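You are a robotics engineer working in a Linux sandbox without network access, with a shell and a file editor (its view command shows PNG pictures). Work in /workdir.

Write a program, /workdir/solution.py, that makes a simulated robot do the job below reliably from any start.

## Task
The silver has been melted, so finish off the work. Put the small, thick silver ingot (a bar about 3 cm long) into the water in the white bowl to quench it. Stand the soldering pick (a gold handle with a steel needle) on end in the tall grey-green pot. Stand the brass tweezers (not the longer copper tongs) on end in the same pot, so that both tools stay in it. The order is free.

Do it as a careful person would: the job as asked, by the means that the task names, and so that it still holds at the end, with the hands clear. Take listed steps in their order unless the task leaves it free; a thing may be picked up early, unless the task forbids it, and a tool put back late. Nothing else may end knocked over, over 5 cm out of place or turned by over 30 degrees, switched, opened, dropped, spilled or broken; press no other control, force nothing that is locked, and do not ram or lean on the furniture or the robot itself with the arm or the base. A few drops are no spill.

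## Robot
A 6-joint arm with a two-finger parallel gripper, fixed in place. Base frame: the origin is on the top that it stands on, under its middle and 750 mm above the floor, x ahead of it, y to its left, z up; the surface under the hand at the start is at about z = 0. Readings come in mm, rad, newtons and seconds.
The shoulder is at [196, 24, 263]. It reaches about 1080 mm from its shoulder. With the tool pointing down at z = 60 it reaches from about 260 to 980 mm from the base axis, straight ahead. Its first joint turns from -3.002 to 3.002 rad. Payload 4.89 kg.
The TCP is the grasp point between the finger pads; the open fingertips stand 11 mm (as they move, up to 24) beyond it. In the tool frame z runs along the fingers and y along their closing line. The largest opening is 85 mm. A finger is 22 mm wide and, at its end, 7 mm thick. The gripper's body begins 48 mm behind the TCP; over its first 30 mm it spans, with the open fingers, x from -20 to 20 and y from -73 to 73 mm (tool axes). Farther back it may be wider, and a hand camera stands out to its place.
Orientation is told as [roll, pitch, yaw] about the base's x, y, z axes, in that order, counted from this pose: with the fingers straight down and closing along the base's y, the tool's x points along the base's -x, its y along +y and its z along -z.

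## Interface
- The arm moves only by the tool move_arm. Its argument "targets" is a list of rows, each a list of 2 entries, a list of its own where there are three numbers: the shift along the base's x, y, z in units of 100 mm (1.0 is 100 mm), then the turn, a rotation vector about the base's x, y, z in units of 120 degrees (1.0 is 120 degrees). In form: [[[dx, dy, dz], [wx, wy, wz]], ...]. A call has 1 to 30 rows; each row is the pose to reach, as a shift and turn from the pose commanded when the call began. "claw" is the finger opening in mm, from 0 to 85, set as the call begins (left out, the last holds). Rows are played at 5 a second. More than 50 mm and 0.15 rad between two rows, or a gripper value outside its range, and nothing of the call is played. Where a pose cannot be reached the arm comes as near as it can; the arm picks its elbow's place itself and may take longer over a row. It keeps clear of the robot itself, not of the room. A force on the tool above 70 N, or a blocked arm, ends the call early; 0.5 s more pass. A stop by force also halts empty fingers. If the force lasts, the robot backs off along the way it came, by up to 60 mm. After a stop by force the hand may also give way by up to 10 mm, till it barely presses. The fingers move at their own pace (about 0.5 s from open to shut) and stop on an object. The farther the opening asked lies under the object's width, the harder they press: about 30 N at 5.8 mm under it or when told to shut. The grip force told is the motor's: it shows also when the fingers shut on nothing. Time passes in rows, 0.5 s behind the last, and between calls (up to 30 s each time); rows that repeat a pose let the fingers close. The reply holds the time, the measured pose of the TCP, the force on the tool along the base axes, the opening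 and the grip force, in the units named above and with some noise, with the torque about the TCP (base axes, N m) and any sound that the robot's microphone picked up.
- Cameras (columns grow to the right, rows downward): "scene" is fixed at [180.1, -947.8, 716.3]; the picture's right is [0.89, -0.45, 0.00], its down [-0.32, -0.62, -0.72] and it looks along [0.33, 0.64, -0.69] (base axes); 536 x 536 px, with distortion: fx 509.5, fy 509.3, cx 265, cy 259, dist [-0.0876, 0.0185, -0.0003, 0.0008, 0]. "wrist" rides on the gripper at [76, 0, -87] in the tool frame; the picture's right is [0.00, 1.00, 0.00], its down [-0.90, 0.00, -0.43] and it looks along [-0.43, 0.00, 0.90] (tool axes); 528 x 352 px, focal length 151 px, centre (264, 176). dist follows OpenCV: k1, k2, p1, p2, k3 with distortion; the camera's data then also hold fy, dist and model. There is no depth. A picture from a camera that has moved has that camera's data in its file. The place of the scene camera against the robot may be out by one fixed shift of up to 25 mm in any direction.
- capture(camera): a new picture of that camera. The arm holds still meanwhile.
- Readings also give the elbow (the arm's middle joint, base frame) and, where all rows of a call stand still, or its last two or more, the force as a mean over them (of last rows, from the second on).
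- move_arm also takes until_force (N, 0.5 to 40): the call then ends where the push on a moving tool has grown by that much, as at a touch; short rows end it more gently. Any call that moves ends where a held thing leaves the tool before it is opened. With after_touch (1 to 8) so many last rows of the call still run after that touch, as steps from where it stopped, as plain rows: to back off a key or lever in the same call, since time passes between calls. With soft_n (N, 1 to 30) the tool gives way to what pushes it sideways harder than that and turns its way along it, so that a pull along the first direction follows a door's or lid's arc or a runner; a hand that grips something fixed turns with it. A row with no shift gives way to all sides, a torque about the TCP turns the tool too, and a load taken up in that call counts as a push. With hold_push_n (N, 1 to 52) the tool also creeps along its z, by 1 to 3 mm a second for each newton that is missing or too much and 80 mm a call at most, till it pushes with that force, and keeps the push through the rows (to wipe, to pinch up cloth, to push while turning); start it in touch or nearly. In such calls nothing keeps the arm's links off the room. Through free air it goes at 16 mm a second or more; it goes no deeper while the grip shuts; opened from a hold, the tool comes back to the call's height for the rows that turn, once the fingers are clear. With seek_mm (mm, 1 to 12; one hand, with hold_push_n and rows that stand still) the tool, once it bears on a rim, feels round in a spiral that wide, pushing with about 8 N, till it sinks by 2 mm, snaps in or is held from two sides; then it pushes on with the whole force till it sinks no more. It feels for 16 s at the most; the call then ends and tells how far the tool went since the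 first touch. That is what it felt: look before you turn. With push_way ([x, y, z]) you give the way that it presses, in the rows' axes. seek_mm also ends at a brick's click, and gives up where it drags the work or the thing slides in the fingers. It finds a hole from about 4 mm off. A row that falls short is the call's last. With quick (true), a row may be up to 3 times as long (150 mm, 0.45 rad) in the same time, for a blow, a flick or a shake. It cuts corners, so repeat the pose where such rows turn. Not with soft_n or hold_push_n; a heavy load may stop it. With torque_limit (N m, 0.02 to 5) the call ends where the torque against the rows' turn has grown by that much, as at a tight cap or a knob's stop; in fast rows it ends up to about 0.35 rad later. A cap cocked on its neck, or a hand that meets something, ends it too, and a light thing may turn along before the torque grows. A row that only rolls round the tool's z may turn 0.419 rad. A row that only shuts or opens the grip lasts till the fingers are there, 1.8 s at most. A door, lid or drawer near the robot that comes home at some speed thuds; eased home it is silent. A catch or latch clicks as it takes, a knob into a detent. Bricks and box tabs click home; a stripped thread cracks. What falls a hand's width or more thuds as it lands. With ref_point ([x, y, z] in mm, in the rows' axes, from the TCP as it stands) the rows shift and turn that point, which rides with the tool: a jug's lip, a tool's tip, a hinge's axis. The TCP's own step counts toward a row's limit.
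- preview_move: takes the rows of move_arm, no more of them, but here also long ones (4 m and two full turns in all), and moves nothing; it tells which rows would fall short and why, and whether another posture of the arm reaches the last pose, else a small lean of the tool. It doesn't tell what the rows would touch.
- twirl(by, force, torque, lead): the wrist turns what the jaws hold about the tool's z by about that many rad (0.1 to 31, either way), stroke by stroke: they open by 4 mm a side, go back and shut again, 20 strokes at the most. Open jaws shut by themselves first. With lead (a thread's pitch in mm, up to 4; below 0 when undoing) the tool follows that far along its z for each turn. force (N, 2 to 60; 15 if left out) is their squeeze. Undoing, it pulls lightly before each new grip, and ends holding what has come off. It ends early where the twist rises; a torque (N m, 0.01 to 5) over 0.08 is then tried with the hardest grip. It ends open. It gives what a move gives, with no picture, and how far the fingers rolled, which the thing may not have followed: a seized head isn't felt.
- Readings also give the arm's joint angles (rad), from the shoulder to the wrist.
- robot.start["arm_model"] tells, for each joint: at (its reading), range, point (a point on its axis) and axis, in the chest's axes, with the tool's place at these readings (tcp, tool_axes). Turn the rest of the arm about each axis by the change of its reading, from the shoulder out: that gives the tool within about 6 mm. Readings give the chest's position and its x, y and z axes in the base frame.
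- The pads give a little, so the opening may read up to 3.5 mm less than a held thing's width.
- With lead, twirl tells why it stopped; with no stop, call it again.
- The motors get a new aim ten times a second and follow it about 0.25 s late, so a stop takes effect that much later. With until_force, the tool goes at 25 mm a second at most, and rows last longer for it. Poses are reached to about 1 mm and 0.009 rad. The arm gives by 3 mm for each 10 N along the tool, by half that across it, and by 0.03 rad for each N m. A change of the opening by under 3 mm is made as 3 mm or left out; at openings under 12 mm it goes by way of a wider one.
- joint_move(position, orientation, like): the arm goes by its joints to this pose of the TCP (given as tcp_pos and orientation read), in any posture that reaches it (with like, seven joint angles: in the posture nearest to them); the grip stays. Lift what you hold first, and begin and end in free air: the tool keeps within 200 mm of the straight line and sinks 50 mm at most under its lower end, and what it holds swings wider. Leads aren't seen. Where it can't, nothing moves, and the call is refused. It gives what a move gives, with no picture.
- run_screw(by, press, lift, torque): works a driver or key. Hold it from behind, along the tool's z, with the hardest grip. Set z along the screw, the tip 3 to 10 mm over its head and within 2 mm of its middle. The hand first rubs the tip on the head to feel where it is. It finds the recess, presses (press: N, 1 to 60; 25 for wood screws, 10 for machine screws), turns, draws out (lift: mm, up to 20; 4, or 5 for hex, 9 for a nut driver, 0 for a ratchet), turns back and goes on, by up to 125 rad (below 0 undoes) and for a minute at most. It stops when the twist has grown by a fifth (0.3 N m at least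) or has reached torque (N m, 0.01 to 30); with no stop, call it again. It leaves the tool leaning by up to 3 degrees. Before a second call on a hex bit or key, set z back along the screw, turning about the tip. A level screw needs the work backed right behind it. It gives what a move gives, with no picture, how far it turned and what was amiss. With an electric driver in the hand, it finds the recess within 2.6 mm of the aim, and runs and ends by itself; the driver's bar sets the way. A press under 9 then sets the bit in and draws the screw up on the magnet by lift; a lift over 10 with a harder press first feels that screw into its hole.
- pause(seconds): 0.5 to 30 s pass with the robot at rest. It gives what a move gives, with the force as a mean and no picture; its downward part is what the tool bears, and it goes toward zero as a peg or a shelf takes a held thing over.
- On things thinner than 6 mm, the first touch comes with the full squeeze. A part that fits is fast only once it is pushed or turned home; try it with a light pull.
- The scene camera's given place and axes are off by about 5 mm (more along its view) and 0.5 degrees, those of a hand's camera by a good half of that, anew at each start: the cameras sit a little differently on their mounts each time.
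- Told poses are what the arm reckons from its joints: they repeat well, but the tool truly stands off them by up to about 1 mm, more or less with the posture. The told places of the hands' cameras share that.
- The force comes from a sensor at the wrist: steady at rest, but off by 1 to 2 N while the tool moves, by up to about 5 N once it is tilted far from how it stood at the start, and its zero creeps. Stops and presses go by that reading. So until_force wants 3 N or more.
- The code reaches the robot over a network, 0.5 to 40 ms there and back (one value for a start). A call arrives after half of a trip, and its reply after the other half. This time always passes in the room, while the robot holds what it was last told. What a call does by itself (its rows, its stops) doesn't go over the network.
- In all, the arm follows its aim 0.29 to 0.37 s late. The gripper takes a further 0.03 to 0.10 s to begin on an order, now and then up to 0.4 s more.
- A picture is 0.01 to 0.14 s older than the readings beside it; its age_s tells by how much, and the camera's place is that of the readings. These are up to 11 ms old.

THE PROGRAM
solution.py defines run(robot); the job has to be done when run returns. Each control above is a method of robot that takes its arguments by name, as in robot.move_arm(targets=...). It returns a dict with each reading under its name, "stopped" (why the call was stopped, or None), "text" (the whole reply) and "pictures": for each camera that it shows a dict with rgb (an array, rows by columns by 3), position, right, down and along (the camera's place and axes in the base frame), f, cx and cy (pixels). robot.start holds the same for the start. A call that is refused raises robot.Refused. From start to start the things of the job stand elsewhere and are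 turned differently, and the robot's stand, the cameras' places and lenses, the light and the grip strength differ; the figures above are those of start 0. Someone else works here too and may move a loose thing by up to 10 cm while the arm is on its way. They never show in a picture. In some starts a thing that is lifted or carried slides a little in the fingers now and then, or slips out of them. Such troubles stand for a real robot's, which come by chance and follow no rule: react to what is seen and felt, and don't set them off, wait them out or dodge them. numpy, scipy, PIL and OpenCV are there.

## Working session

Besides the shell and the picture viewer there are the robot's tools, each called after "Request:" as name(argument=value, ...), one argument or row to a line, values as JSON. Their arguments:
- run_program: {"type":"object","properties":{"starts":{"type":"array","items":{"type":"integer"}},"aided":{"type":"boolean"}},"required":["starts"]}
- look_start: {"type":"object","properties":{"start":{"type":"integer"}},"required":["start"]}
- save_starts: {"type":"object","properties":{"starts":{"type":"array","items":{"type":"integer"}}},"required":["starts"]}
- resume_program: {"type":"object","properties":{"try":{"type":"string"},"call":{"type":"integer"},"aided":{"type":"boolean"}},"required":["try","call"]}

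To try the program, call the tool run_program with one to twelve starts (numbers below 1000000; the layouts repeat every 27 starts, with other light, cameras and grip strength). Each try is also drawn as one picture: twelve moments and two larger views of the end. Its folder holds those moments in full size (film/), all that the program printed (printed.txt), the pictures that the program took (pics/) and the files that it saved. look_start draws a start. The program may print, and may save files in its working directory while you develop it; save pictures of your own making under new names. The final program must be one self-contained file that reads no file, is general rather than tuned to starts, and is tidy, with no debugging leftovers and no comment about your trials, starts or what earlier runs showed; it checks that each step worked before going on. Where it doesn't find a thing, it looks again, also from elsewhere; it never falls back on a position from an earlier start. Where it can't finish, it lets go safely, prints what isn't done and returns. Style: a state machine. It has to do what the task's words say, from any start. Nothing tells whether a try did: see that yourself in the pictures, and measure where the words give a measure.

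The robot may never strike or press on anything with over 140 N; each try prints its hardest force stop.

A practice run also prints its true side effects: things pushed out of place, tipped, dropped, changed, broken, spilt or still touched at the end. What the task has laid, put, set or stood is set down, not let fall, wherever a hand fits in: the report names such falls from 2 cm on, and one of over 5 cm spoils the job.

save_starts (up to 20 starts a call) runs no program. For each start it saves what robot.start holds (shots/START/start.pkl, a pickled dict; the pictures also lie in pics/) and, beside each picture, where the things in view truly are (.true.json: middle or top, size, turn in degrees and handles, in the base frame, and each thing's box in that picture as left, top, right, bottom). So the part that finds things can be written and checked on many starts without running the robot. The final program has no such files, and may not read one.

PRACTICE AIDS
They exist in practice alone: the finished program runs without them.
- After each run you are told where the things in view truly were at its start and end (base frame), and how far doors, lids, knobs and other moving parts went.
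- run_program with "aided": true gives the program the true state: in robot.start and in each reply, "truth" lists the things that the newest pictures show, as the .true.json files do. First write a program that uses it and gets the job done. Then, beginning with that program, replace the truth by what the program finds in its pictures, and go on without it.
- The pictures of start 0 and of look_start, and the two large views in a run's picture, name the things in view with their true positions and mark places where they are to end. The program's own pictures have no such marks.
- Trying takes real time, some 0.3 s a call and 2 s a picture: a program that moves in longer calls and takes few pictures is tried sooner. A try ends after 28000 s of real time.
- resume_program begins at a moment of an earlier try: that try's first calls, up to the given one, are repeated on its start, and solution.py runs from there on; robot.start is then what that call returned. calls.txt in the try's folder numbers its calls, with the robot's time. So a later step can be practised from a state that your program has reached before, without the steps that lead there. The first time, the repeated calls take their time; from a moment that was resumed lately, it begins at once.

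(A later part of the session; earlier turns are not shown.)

View /workdir/tmp/m0.png

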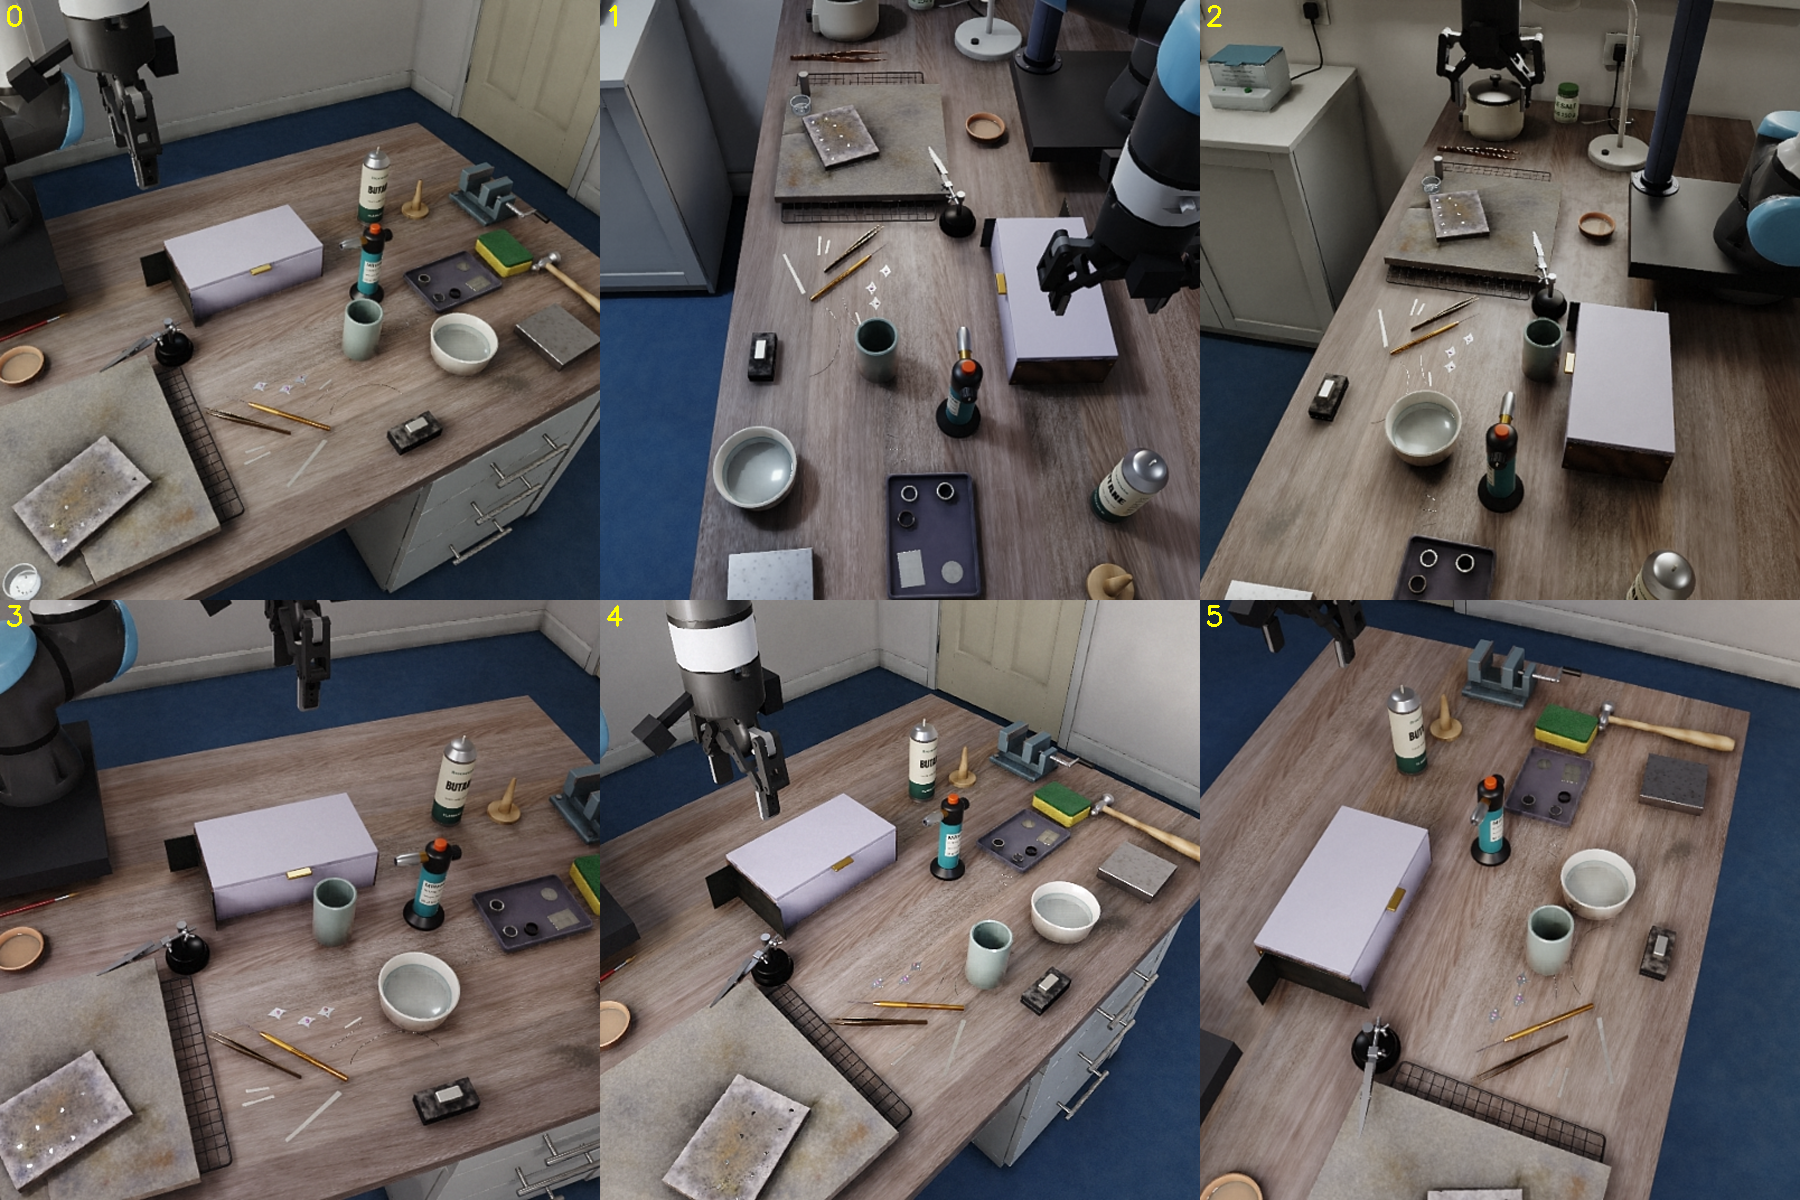

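View /workdir/tmp/m1.png

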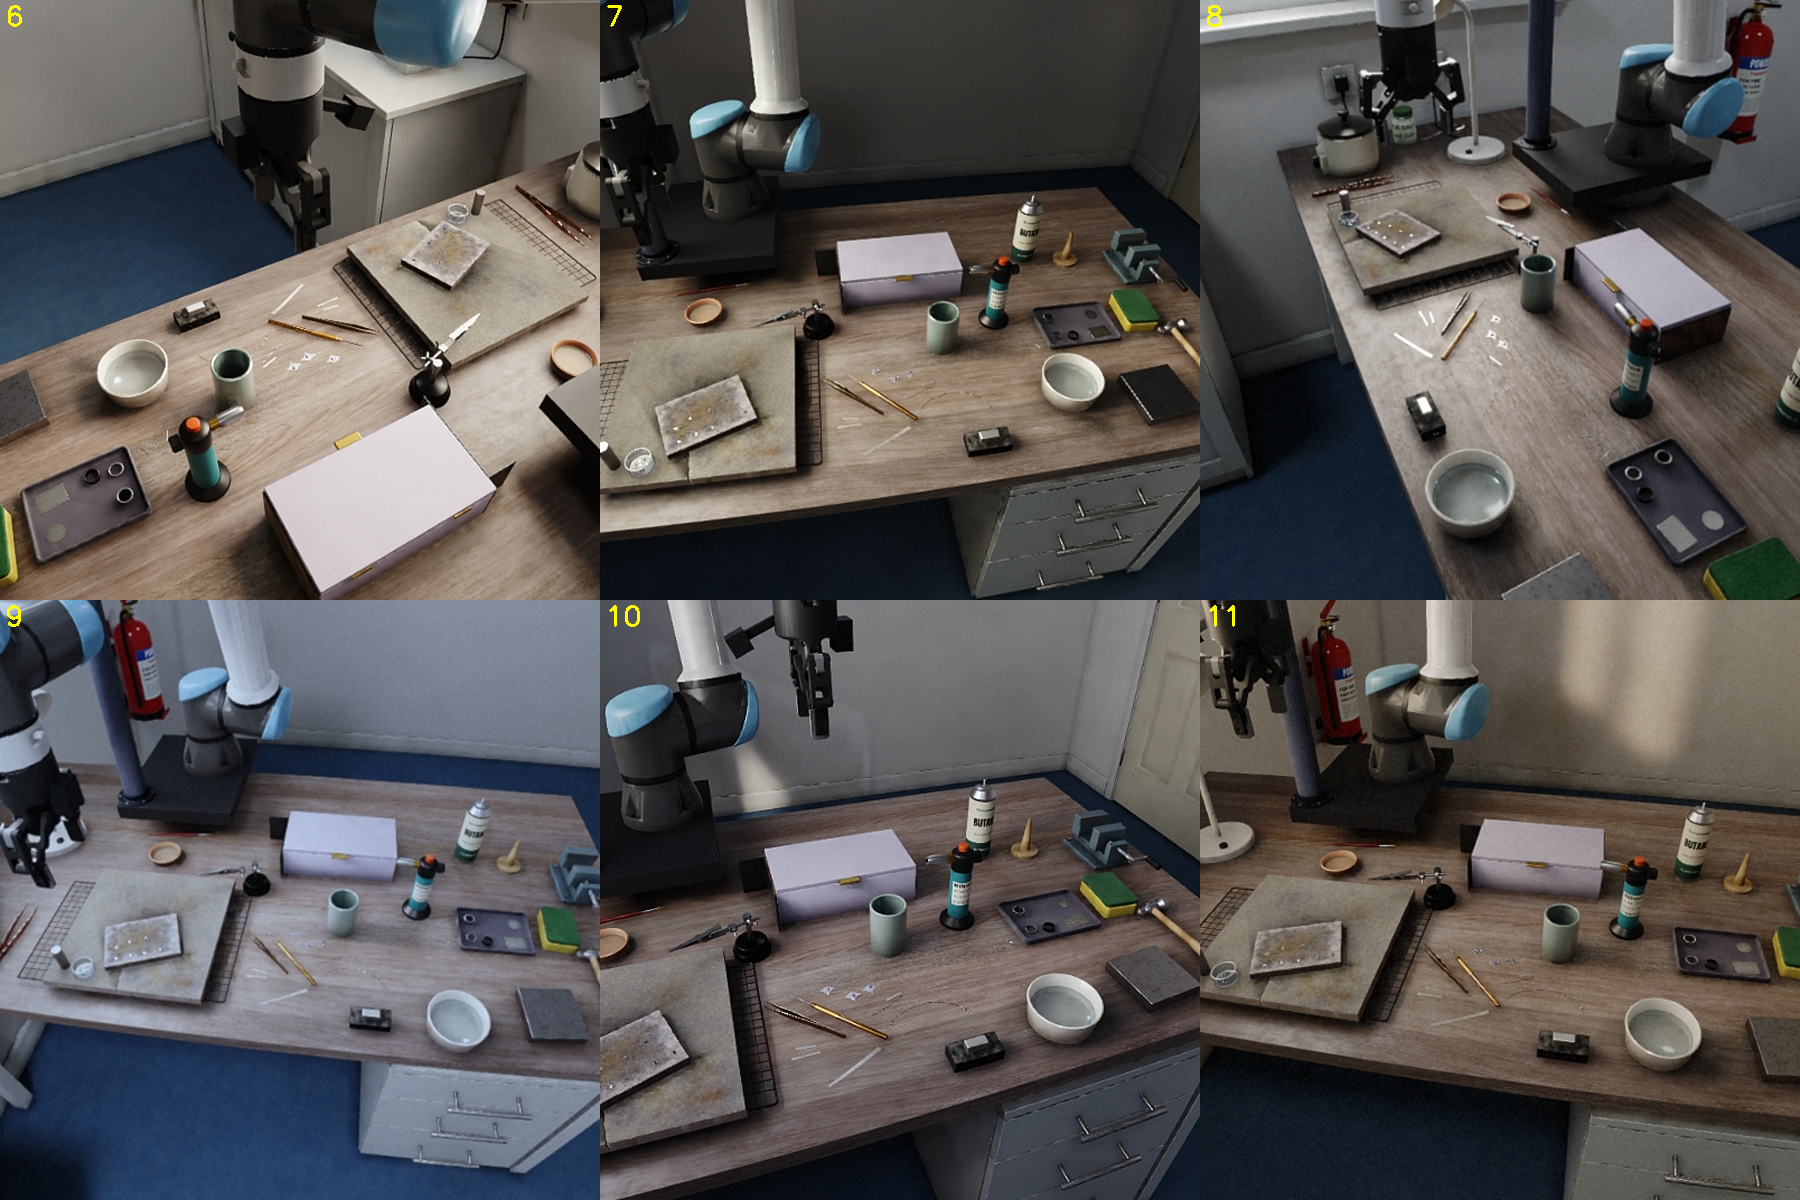

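View /workdir/tmp/m2.png

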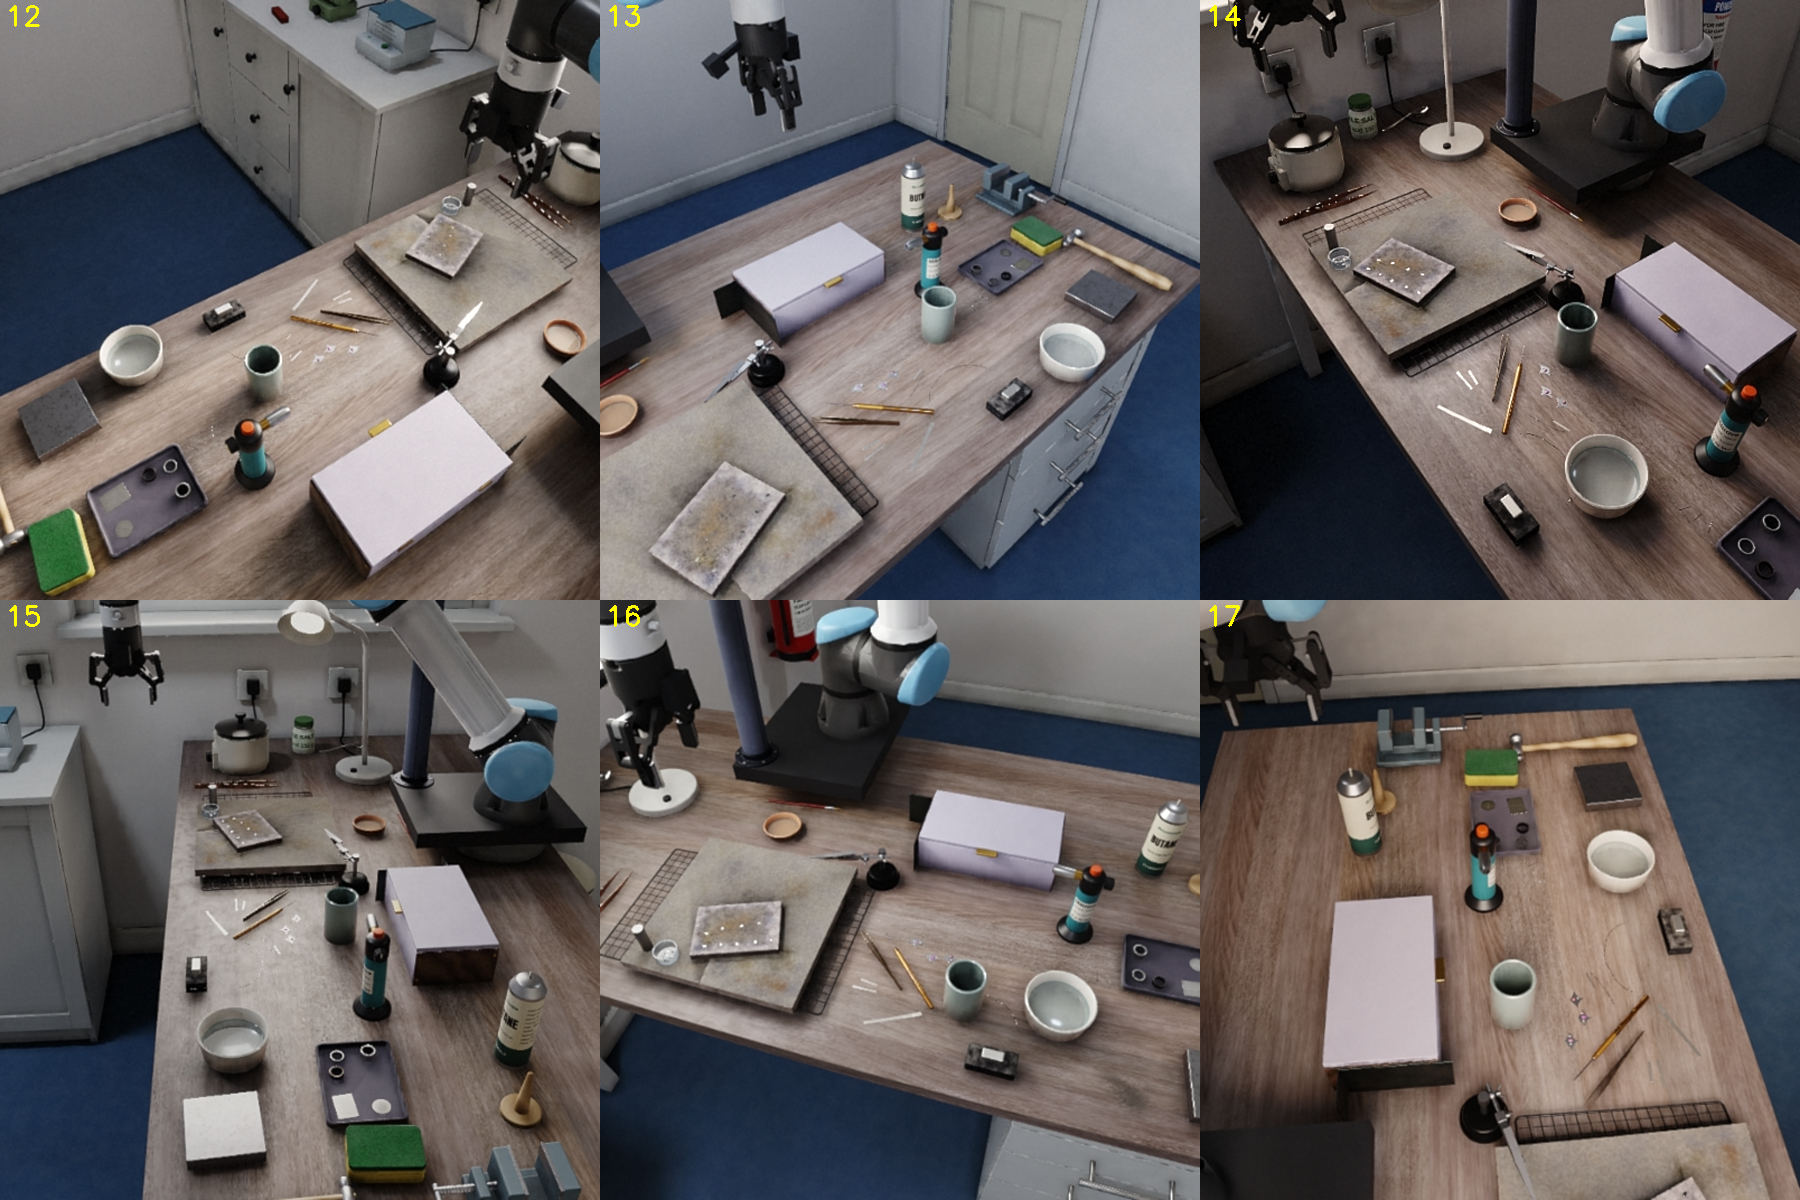

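```bash
cd /workdir; cat > tmp/base.py <<'E'
import math, pickle, time
import numpy as np
from scipy.spatial.transform import Rotation as Rot
R0=np.diag([-1.,1.,-1.])
def Rz(a): return Rot.from_rotvec([0,0,a]).as_matrix()
def Ry(a): return Rot.from_rotvec([0,a,0]).as_matrix()
class Arm:
    def __init__(s,robot):
        s.r=robot; s.take(robot.start); s.n=0
    def take(s,rep):
        s.rep=rep
        if 'tcp_pos' in rep:
            s.p=np.array(rep['tcp_pos'],float); s.R=Rot.from_euler('xyz',rep['orientation']).as_matrix()@R0
        return rep
    def go(s,p,R=None,step=40,astep=0.13,hold=0,**kw):
        p=np.array(p,float); R=s.R if R is None else R
        while True:
            d=p-s.p; w=Rot.from_matrix(R@s.R.T).as_rotvec()
            n=max(1,math.ceil(max(np.linalg.norm(d)/step,np.linalg.norm(w)/astep)))
            m=min(n,30-hold)
            rows=[[list(map(float,d*k/n/100)),list(map(float,w*k/n/math.radians(120)))] for k in range(1,m+1)]
            rows+=[rows[-1]]*hold
            rep=s.take(s.r.move_arm(targets=rows,**kw))
            if m==n or rep['stopped']: return rep
    def snap(s,cam='wrist',tag=''):
        rep=s.r.capture(camera=cam)
        d=dict(rep); d['tool_p']=s.p; d['tool_R']=s.R
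        pickle.dump(d,open(f'c{s.n:02d}_{cam}_{tag}.pkl','wb')); s.n+=1
        return rep
E
cat tmp/base.py > solution.py; cat >> solution.py <<'E'
def run(robot):
    a=Arm(robot)
    T={t['name']:t for t in robot.start['truth']}
    print(list(T))
    pk=np.array(T['soldering pick']['centre']); ing=np.array(T['silver ingot']['centre']); pot=np.array(T['brush pot']['centre']); bowl=np.array(T['quench bowl']['centre'])
    rep=a.go([pk[0],pk[1],250],R0); print(rep['text'],rep.keys(),rep['pictures'].keys())
    rep=a.snap(); print(rep['text'],rep.keys())
    for z in (150,80,30):
        rep=a.go([pk[0]-20,pk[1],z],Rz(math.radians(133))@R0 if z==30 else Rz(math.radians(43))@R0); print(rep['text']); a.snap()
    a.snap('scene')
    a.go([pk[0],pk[1],170],R0)
    for c in (pot,bowl,ing):
        a.go([c[0],c[1],170],R0); a.snap()
    a.go([ing[0],ing[1],70],R0); a.snap()
    a.go([ing[0],ing[1],70],R0,claw=30); a.snap()
    a.go([ing[0],ing[1],70],R0,claw=0,hold=4); a.snap(); a.snap('scene')
E
```

```text
(no output)
```

Request:
run_program(
  starts=[0],
  aided=true,
)

```text
start 0: the program ran to its end; ended at 22 s after 23 calls; force stops 0; side effects: none; picture: runs/003_start0/film.png
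truly, at the start (base frame, mm): silver ingot middle [530.0, -640.0, 26.0], turned 0.0 degrees; quench bowl middle [682.0, -551.0, 23.0], turned -72.0 degrees; soldering pick middle [373.0, -516.0, 4.0], turned 133.0 degrees; brush pot middle [548.0, -465.0, 43.0], turned -98.0 degrees; brass tweezers middle [329.0, -510.0, 5.0], turned 136.0 degrees; third hand jaw middle [211.0, -370.0, 76.0], turned to -0.0 degrees (shut 0.0, open 10.0); third hand arm middle [249.0, -360.0, 69.0], turned to 0.0 degrees (shut -25.0, open 50.0); third hand swivel middle [279.0, -340.0, 68.0], turned to 0.0 degrees (shut -80.0, open 80.0); third hand stand middle [278.0, -340.0, 31.0], turned 0.0 degrees; brass tweezers arm middle [323.0, -511.0, 5.0], turned to -0.0 degrees (shut 0.0, open 4.0); steel heat shield middle [305.0, -239.0, 35.0], turned 0.0 degrees; silver star plate middle [374.0, -464.0, 0.0], turned 0.0 degrees; lilac case lid middle [453.0, -222.0, 72.0], turned to -0.0 degrees (shut 0.0, open 105.0); soldering block middle [94.0, -542.0, 36.0], turned 21.0 degrees; silver star plate middle [406.0, -486.0, 0.0], turned 0.0 degrees; short silver offcut middle [322.0, -556.0, 0.0], turned 0.0 degrees
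truly, at the end (base frame, mm): silver ingot middle [530.0, -640.0, 26.0], turned 0.0 degrees; quench bowl middle [682.0, -551.0, 23.0], turned -72.0 degrees; soldering pick middle [373.0, -516.0, 4.0], turned 133.0 degrees; brush pot middle [548.0, -465.0, 43.0], turned -98.0 degrees; brass tweezers middle [329.0, -510.0, 5.0], turned 136.0 degrees; charcoal block middle [530.0, -640.0, 10.0], turned 0.0 degrees; second long silver wire bend middle [521.0, -535.0, 0.0], turned to -0.0 degrees (shut 0.0, open 80.0); first long silver wire bend middle [486.0, -533.0, 0.0], turned to -0.0 degrees (shut 0.0, open 80.0); long silver wire middle [454.0, -547.0, 0.0], turned 0.0 degrees; fourth silver bezel strip bend middle [409.0, -592.0, 2.0], turned to 0.0 degrees (shut 0.0, open 80.0); third silver bezel strip bend middle [396.0, -598.0, 1.0], turned to 0.0 degrees (shut 0.0, open 80.0); short silver wire middle [449.0, -517.0, 0.0], turned 0.0 degrees; thin silver offcut middle [464.0, -503.0, 0.0], turned 0.0 degrees; second silver bezel strip bend middle [380.0, -605.0, 0.0], turned to 0.0 degrees (shut 0.0, open 80.0); first silver bezel strip bend middle [364.0, -614.0, 0.0], turned to 0.0 degrees (shut 0.0, open 80.0); silver bezel strip middle [346.0, -622.0, 1.0], turned 0.0 degrees
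truly, parts that move: third hand jaw turns from 0 (shut) to 10 (open) degrees: -0 at the start, -0 to -0 on the way, -0 at the end; third hand arm turns from -25 (shut) to 50 (open) degrees: 0 at the start, 0 to 0 on the way, 0 at the end; third hand swivel turns from -80 (shut) to 80 (open) degrees: 0 at the start, 0 to 0 on the way, 0 at the end; brass tweezers arm turns from 0 (shut) to 4 (open) degrees: -0 at the start, -0 to -0 on the way, -0 at the end; lilac case lid turns from 0 (shut) to 105 (open) degrees: -0 at the start, -0 to -0 on the way, -0 at the end; fourth silver bezel strip bend turns from 0 (shut) to 80 (open) degrees: 0 at the start, 0 to 0 on the way, 0 at the end; third silver bezel strip bend turns from 0 (shut) to 80 (open) degrees: 0 at the start, 0 to 0 on the way, 0 at the end; second silver bezel strip bend turns from 0 (shut) to 80 (open) degrees: 0 at the start, 0 to 0 on the way, 0 at the end
['silver ingot', 'quench bowl', 'soldering pick', 'brush pot', 'brass tweezers', 'third hand jaw', 'third hand arm', 'third hand swivel', 'third hand stand', 'brass tweezers arm', 'steel heat shield', 'silver star plate', 'lilac case lid', 'soldering block', 'short silver offcut']
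t: 1.8
tcp_pos: [373.1, -515.9, 249.2]
orientation: [0.0, 0.002, -0.002]
ft_force: [-0.3, 0.1, 0.2]
moment: [-0.02, -0.03, 0.02]
opening: 85.1
gripper_force: 0.1
joint angles: [-1.248, 0.328, 0.0, 1.702, 2.03, 1.573, -1.246]
elbow: [110.0, -128.0, 665.1]
joints allow a turn about the tool's z of: [4.189, -1.745]
chest position: [0.0, 0.1, 263.0]
chest axes: [[1.0, 0.0, 0.0], [0.0, 1.0, 0.0], [0.0, 0.0, 1.0]] dict_keys(['stopped', 'text', 't', 'tcp_pos', 'orientation', 'ft_force', 'moment', 'opening', 'gripper_force', 'joint angles', 'elbow', "joints allow a turn about the tool's z of", 'chest position', 'chest axes', 'truth', 'pictures']) dict_keys([])
taken dict_keys(['stopped', 'text', 'taken', 'truth', 'pictures'])
t: 3.6
tcp_pos: [352.8, -515.6, 150.1]
orientation: [0.0, -0.005, 0.753]
ft_force: [0.1, -0.2, 0.8]
moment: [0.02, 0.0, 0.02]
opening: 85.1
gripper_force: 0.1
joint angles: [-1.285, 0.44, 0.0, 1.841, 2.278, 1.567, -2.037]
elbow: [118.1, -171.0, 648.0]
joints allow a turn about the tool's z of: [5.061, -0.873]
chest position: [0.0, 0.1, 263.0]
chest axes: [[1.0, 0.0, 0.0], [0.0, 1.0, 0.0], [0.0, 0.0, 1.0]]
t: 4.6
tcp_pos: [352.9, -516.4, 80.4]
orientation: [0.0, 0.002, 0.75]
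ft_force: [0.0, 0.2, 0.0]
moment: [-0.01, 0.01, 0.02]
opening: 85.1
gripper_force: 0.2
joint angles: [-1.281, 0.562, 0.0, 1.881, 2.443, 1.573, -2.032]
elbow: [131.0, -215.0, 623.0]
joints allow a turn about the tool's z of: [5.061, -0.873]
chest position: [0.0, 0.1, 263.0]
chest axes: [[1.0, 0.0, 0.0], [0.0, 1.0, 0.0], [0.0, 0.0, 1.0]]
t: 7.0
tcp_pos: [353.6, -515.9, 47.2]
orientation: [0.003, 0.0, 1.777]
ft_force: [-0.4, 0.1, 0.0]
moment: [-0.04, -0.04, 0.02]
opening: 85.1
gripper_force: 0.0
joint angles: [-1.279, 0.627, 0.0, 1.89, 2.517, 1.574, -3.058]
elbow: [138.0, -237.0, 606.9]
out of reach, approached as far as the arm can: row 9 (row 9: joint 6 at its end (1 is at the shoulder); short by 2.0 mm and 0.052 rad)
joints allow a turn about the tool's z of: [6.109, 0.0]
chest position: [0.0, 0.1, 263.0]
chest axes: [[1.0, 0.0, 0.0], [0.0, 1.0, 0.0], [0.0, 0.0, 1.0]]
```

```bash
cd /workdir; ls -R runs/003_start0 | head -60; cat runs/003_start0/calls.txt | cut -c1-200 | head -8; cat > tmp/wm.py <<'E'
import sys,glob,cv2,numpy as np
out=sys.argv[1]; sc=float(sys.argv[2]); cols=int(sys.argv[3]); fs=sys.argv[4:]
ims=[]
for f in fs:
    im=cv2.imread(f); im=cv2.resize(im,None,fx=sc,fy=sc,interpolation=cv2.INTER_CUBIC)
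    cv2.putText(im,f.split('/')[-1][:12] if len(f.split('/'))<3 else f.split('/')[1][:16]+' '+f.split('/')[-1][:3],(5,18),0,0.6,(0,255,255),1); ims.append(im)
H=max(i.shape[0] for i in ims); W=max(i.shape[1] for i in ims)
ims=[cv2.copyMakeBorder(i,0,H-i.shape[0],0,W-i.shape[1],0) for i in ims]
while len(ims)%cols: ims.append(np.zeros_like(ims[0]))
cv2.imwrite(out,np.vstack([np.hstack(ims[i:i+cols]) for i in range(0,len(ims),cols)]))
E
python3 tmp/wm.py tmp/a.png 1.7 2 $(ls runs/003_start0/pics/*wrist.png | sed -n 2,5p); python3 tmp/wm.py tmp/b.png 1.7 2 $(ls runs/003_start0/pics/*wrist.png | sed -n 6,11p)
```

```text
runs/003_start0:
c00_wrist_.pkl
c01_wrist_.pkl
c02_wrist_.pkl
c03_wrist_.pkl
c04_scene_.pkl
c05_wrist_.pkl
c06_wrist_.pkl
c07_wrist_.pkl
c08_wrist_.pkl
c09_wrist_.pkl
c10_wrist_.pkl
c11_scene_.pkl
calls.txt
film
film.png
pics
printed.txt
solution.py

runs/003_start0/film:
00_0s.png
01_7s.png
02_7s.png
03_7s.png
04_7s.png
05_13s.png
06_13s.png
07_19s.png
08_19s.png
09_22s.png
10_22s.png
11_22s.png

runs/003_start0/pics:
000_scene.json
000_scene.png
000_wrist.json
000_wrist.png
002_wrist.json
002_wrist.png
004_wrist.json
004_wrist.png
006_wrist.json
006_wrist.png
009_wrist.json
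009_wrist.png
010_scene.json
010_scene.png
014_wrist.json
014_wrist.png
016_wrist.json
016_wrist.png
018_wrist.json
018_wrist.png
021_wrist.json
021_wrist.png
023_wrist.json
023_wrist.png
025_wrist.json
1 1.8 s move_arm
2 1.8 s capture
3 3.6 s move_arm
4 3.6 s capture
5 4.6 s move_arm
6 4.6 s capture
7 7.0 s move_arm
8 7.0 s capture
```

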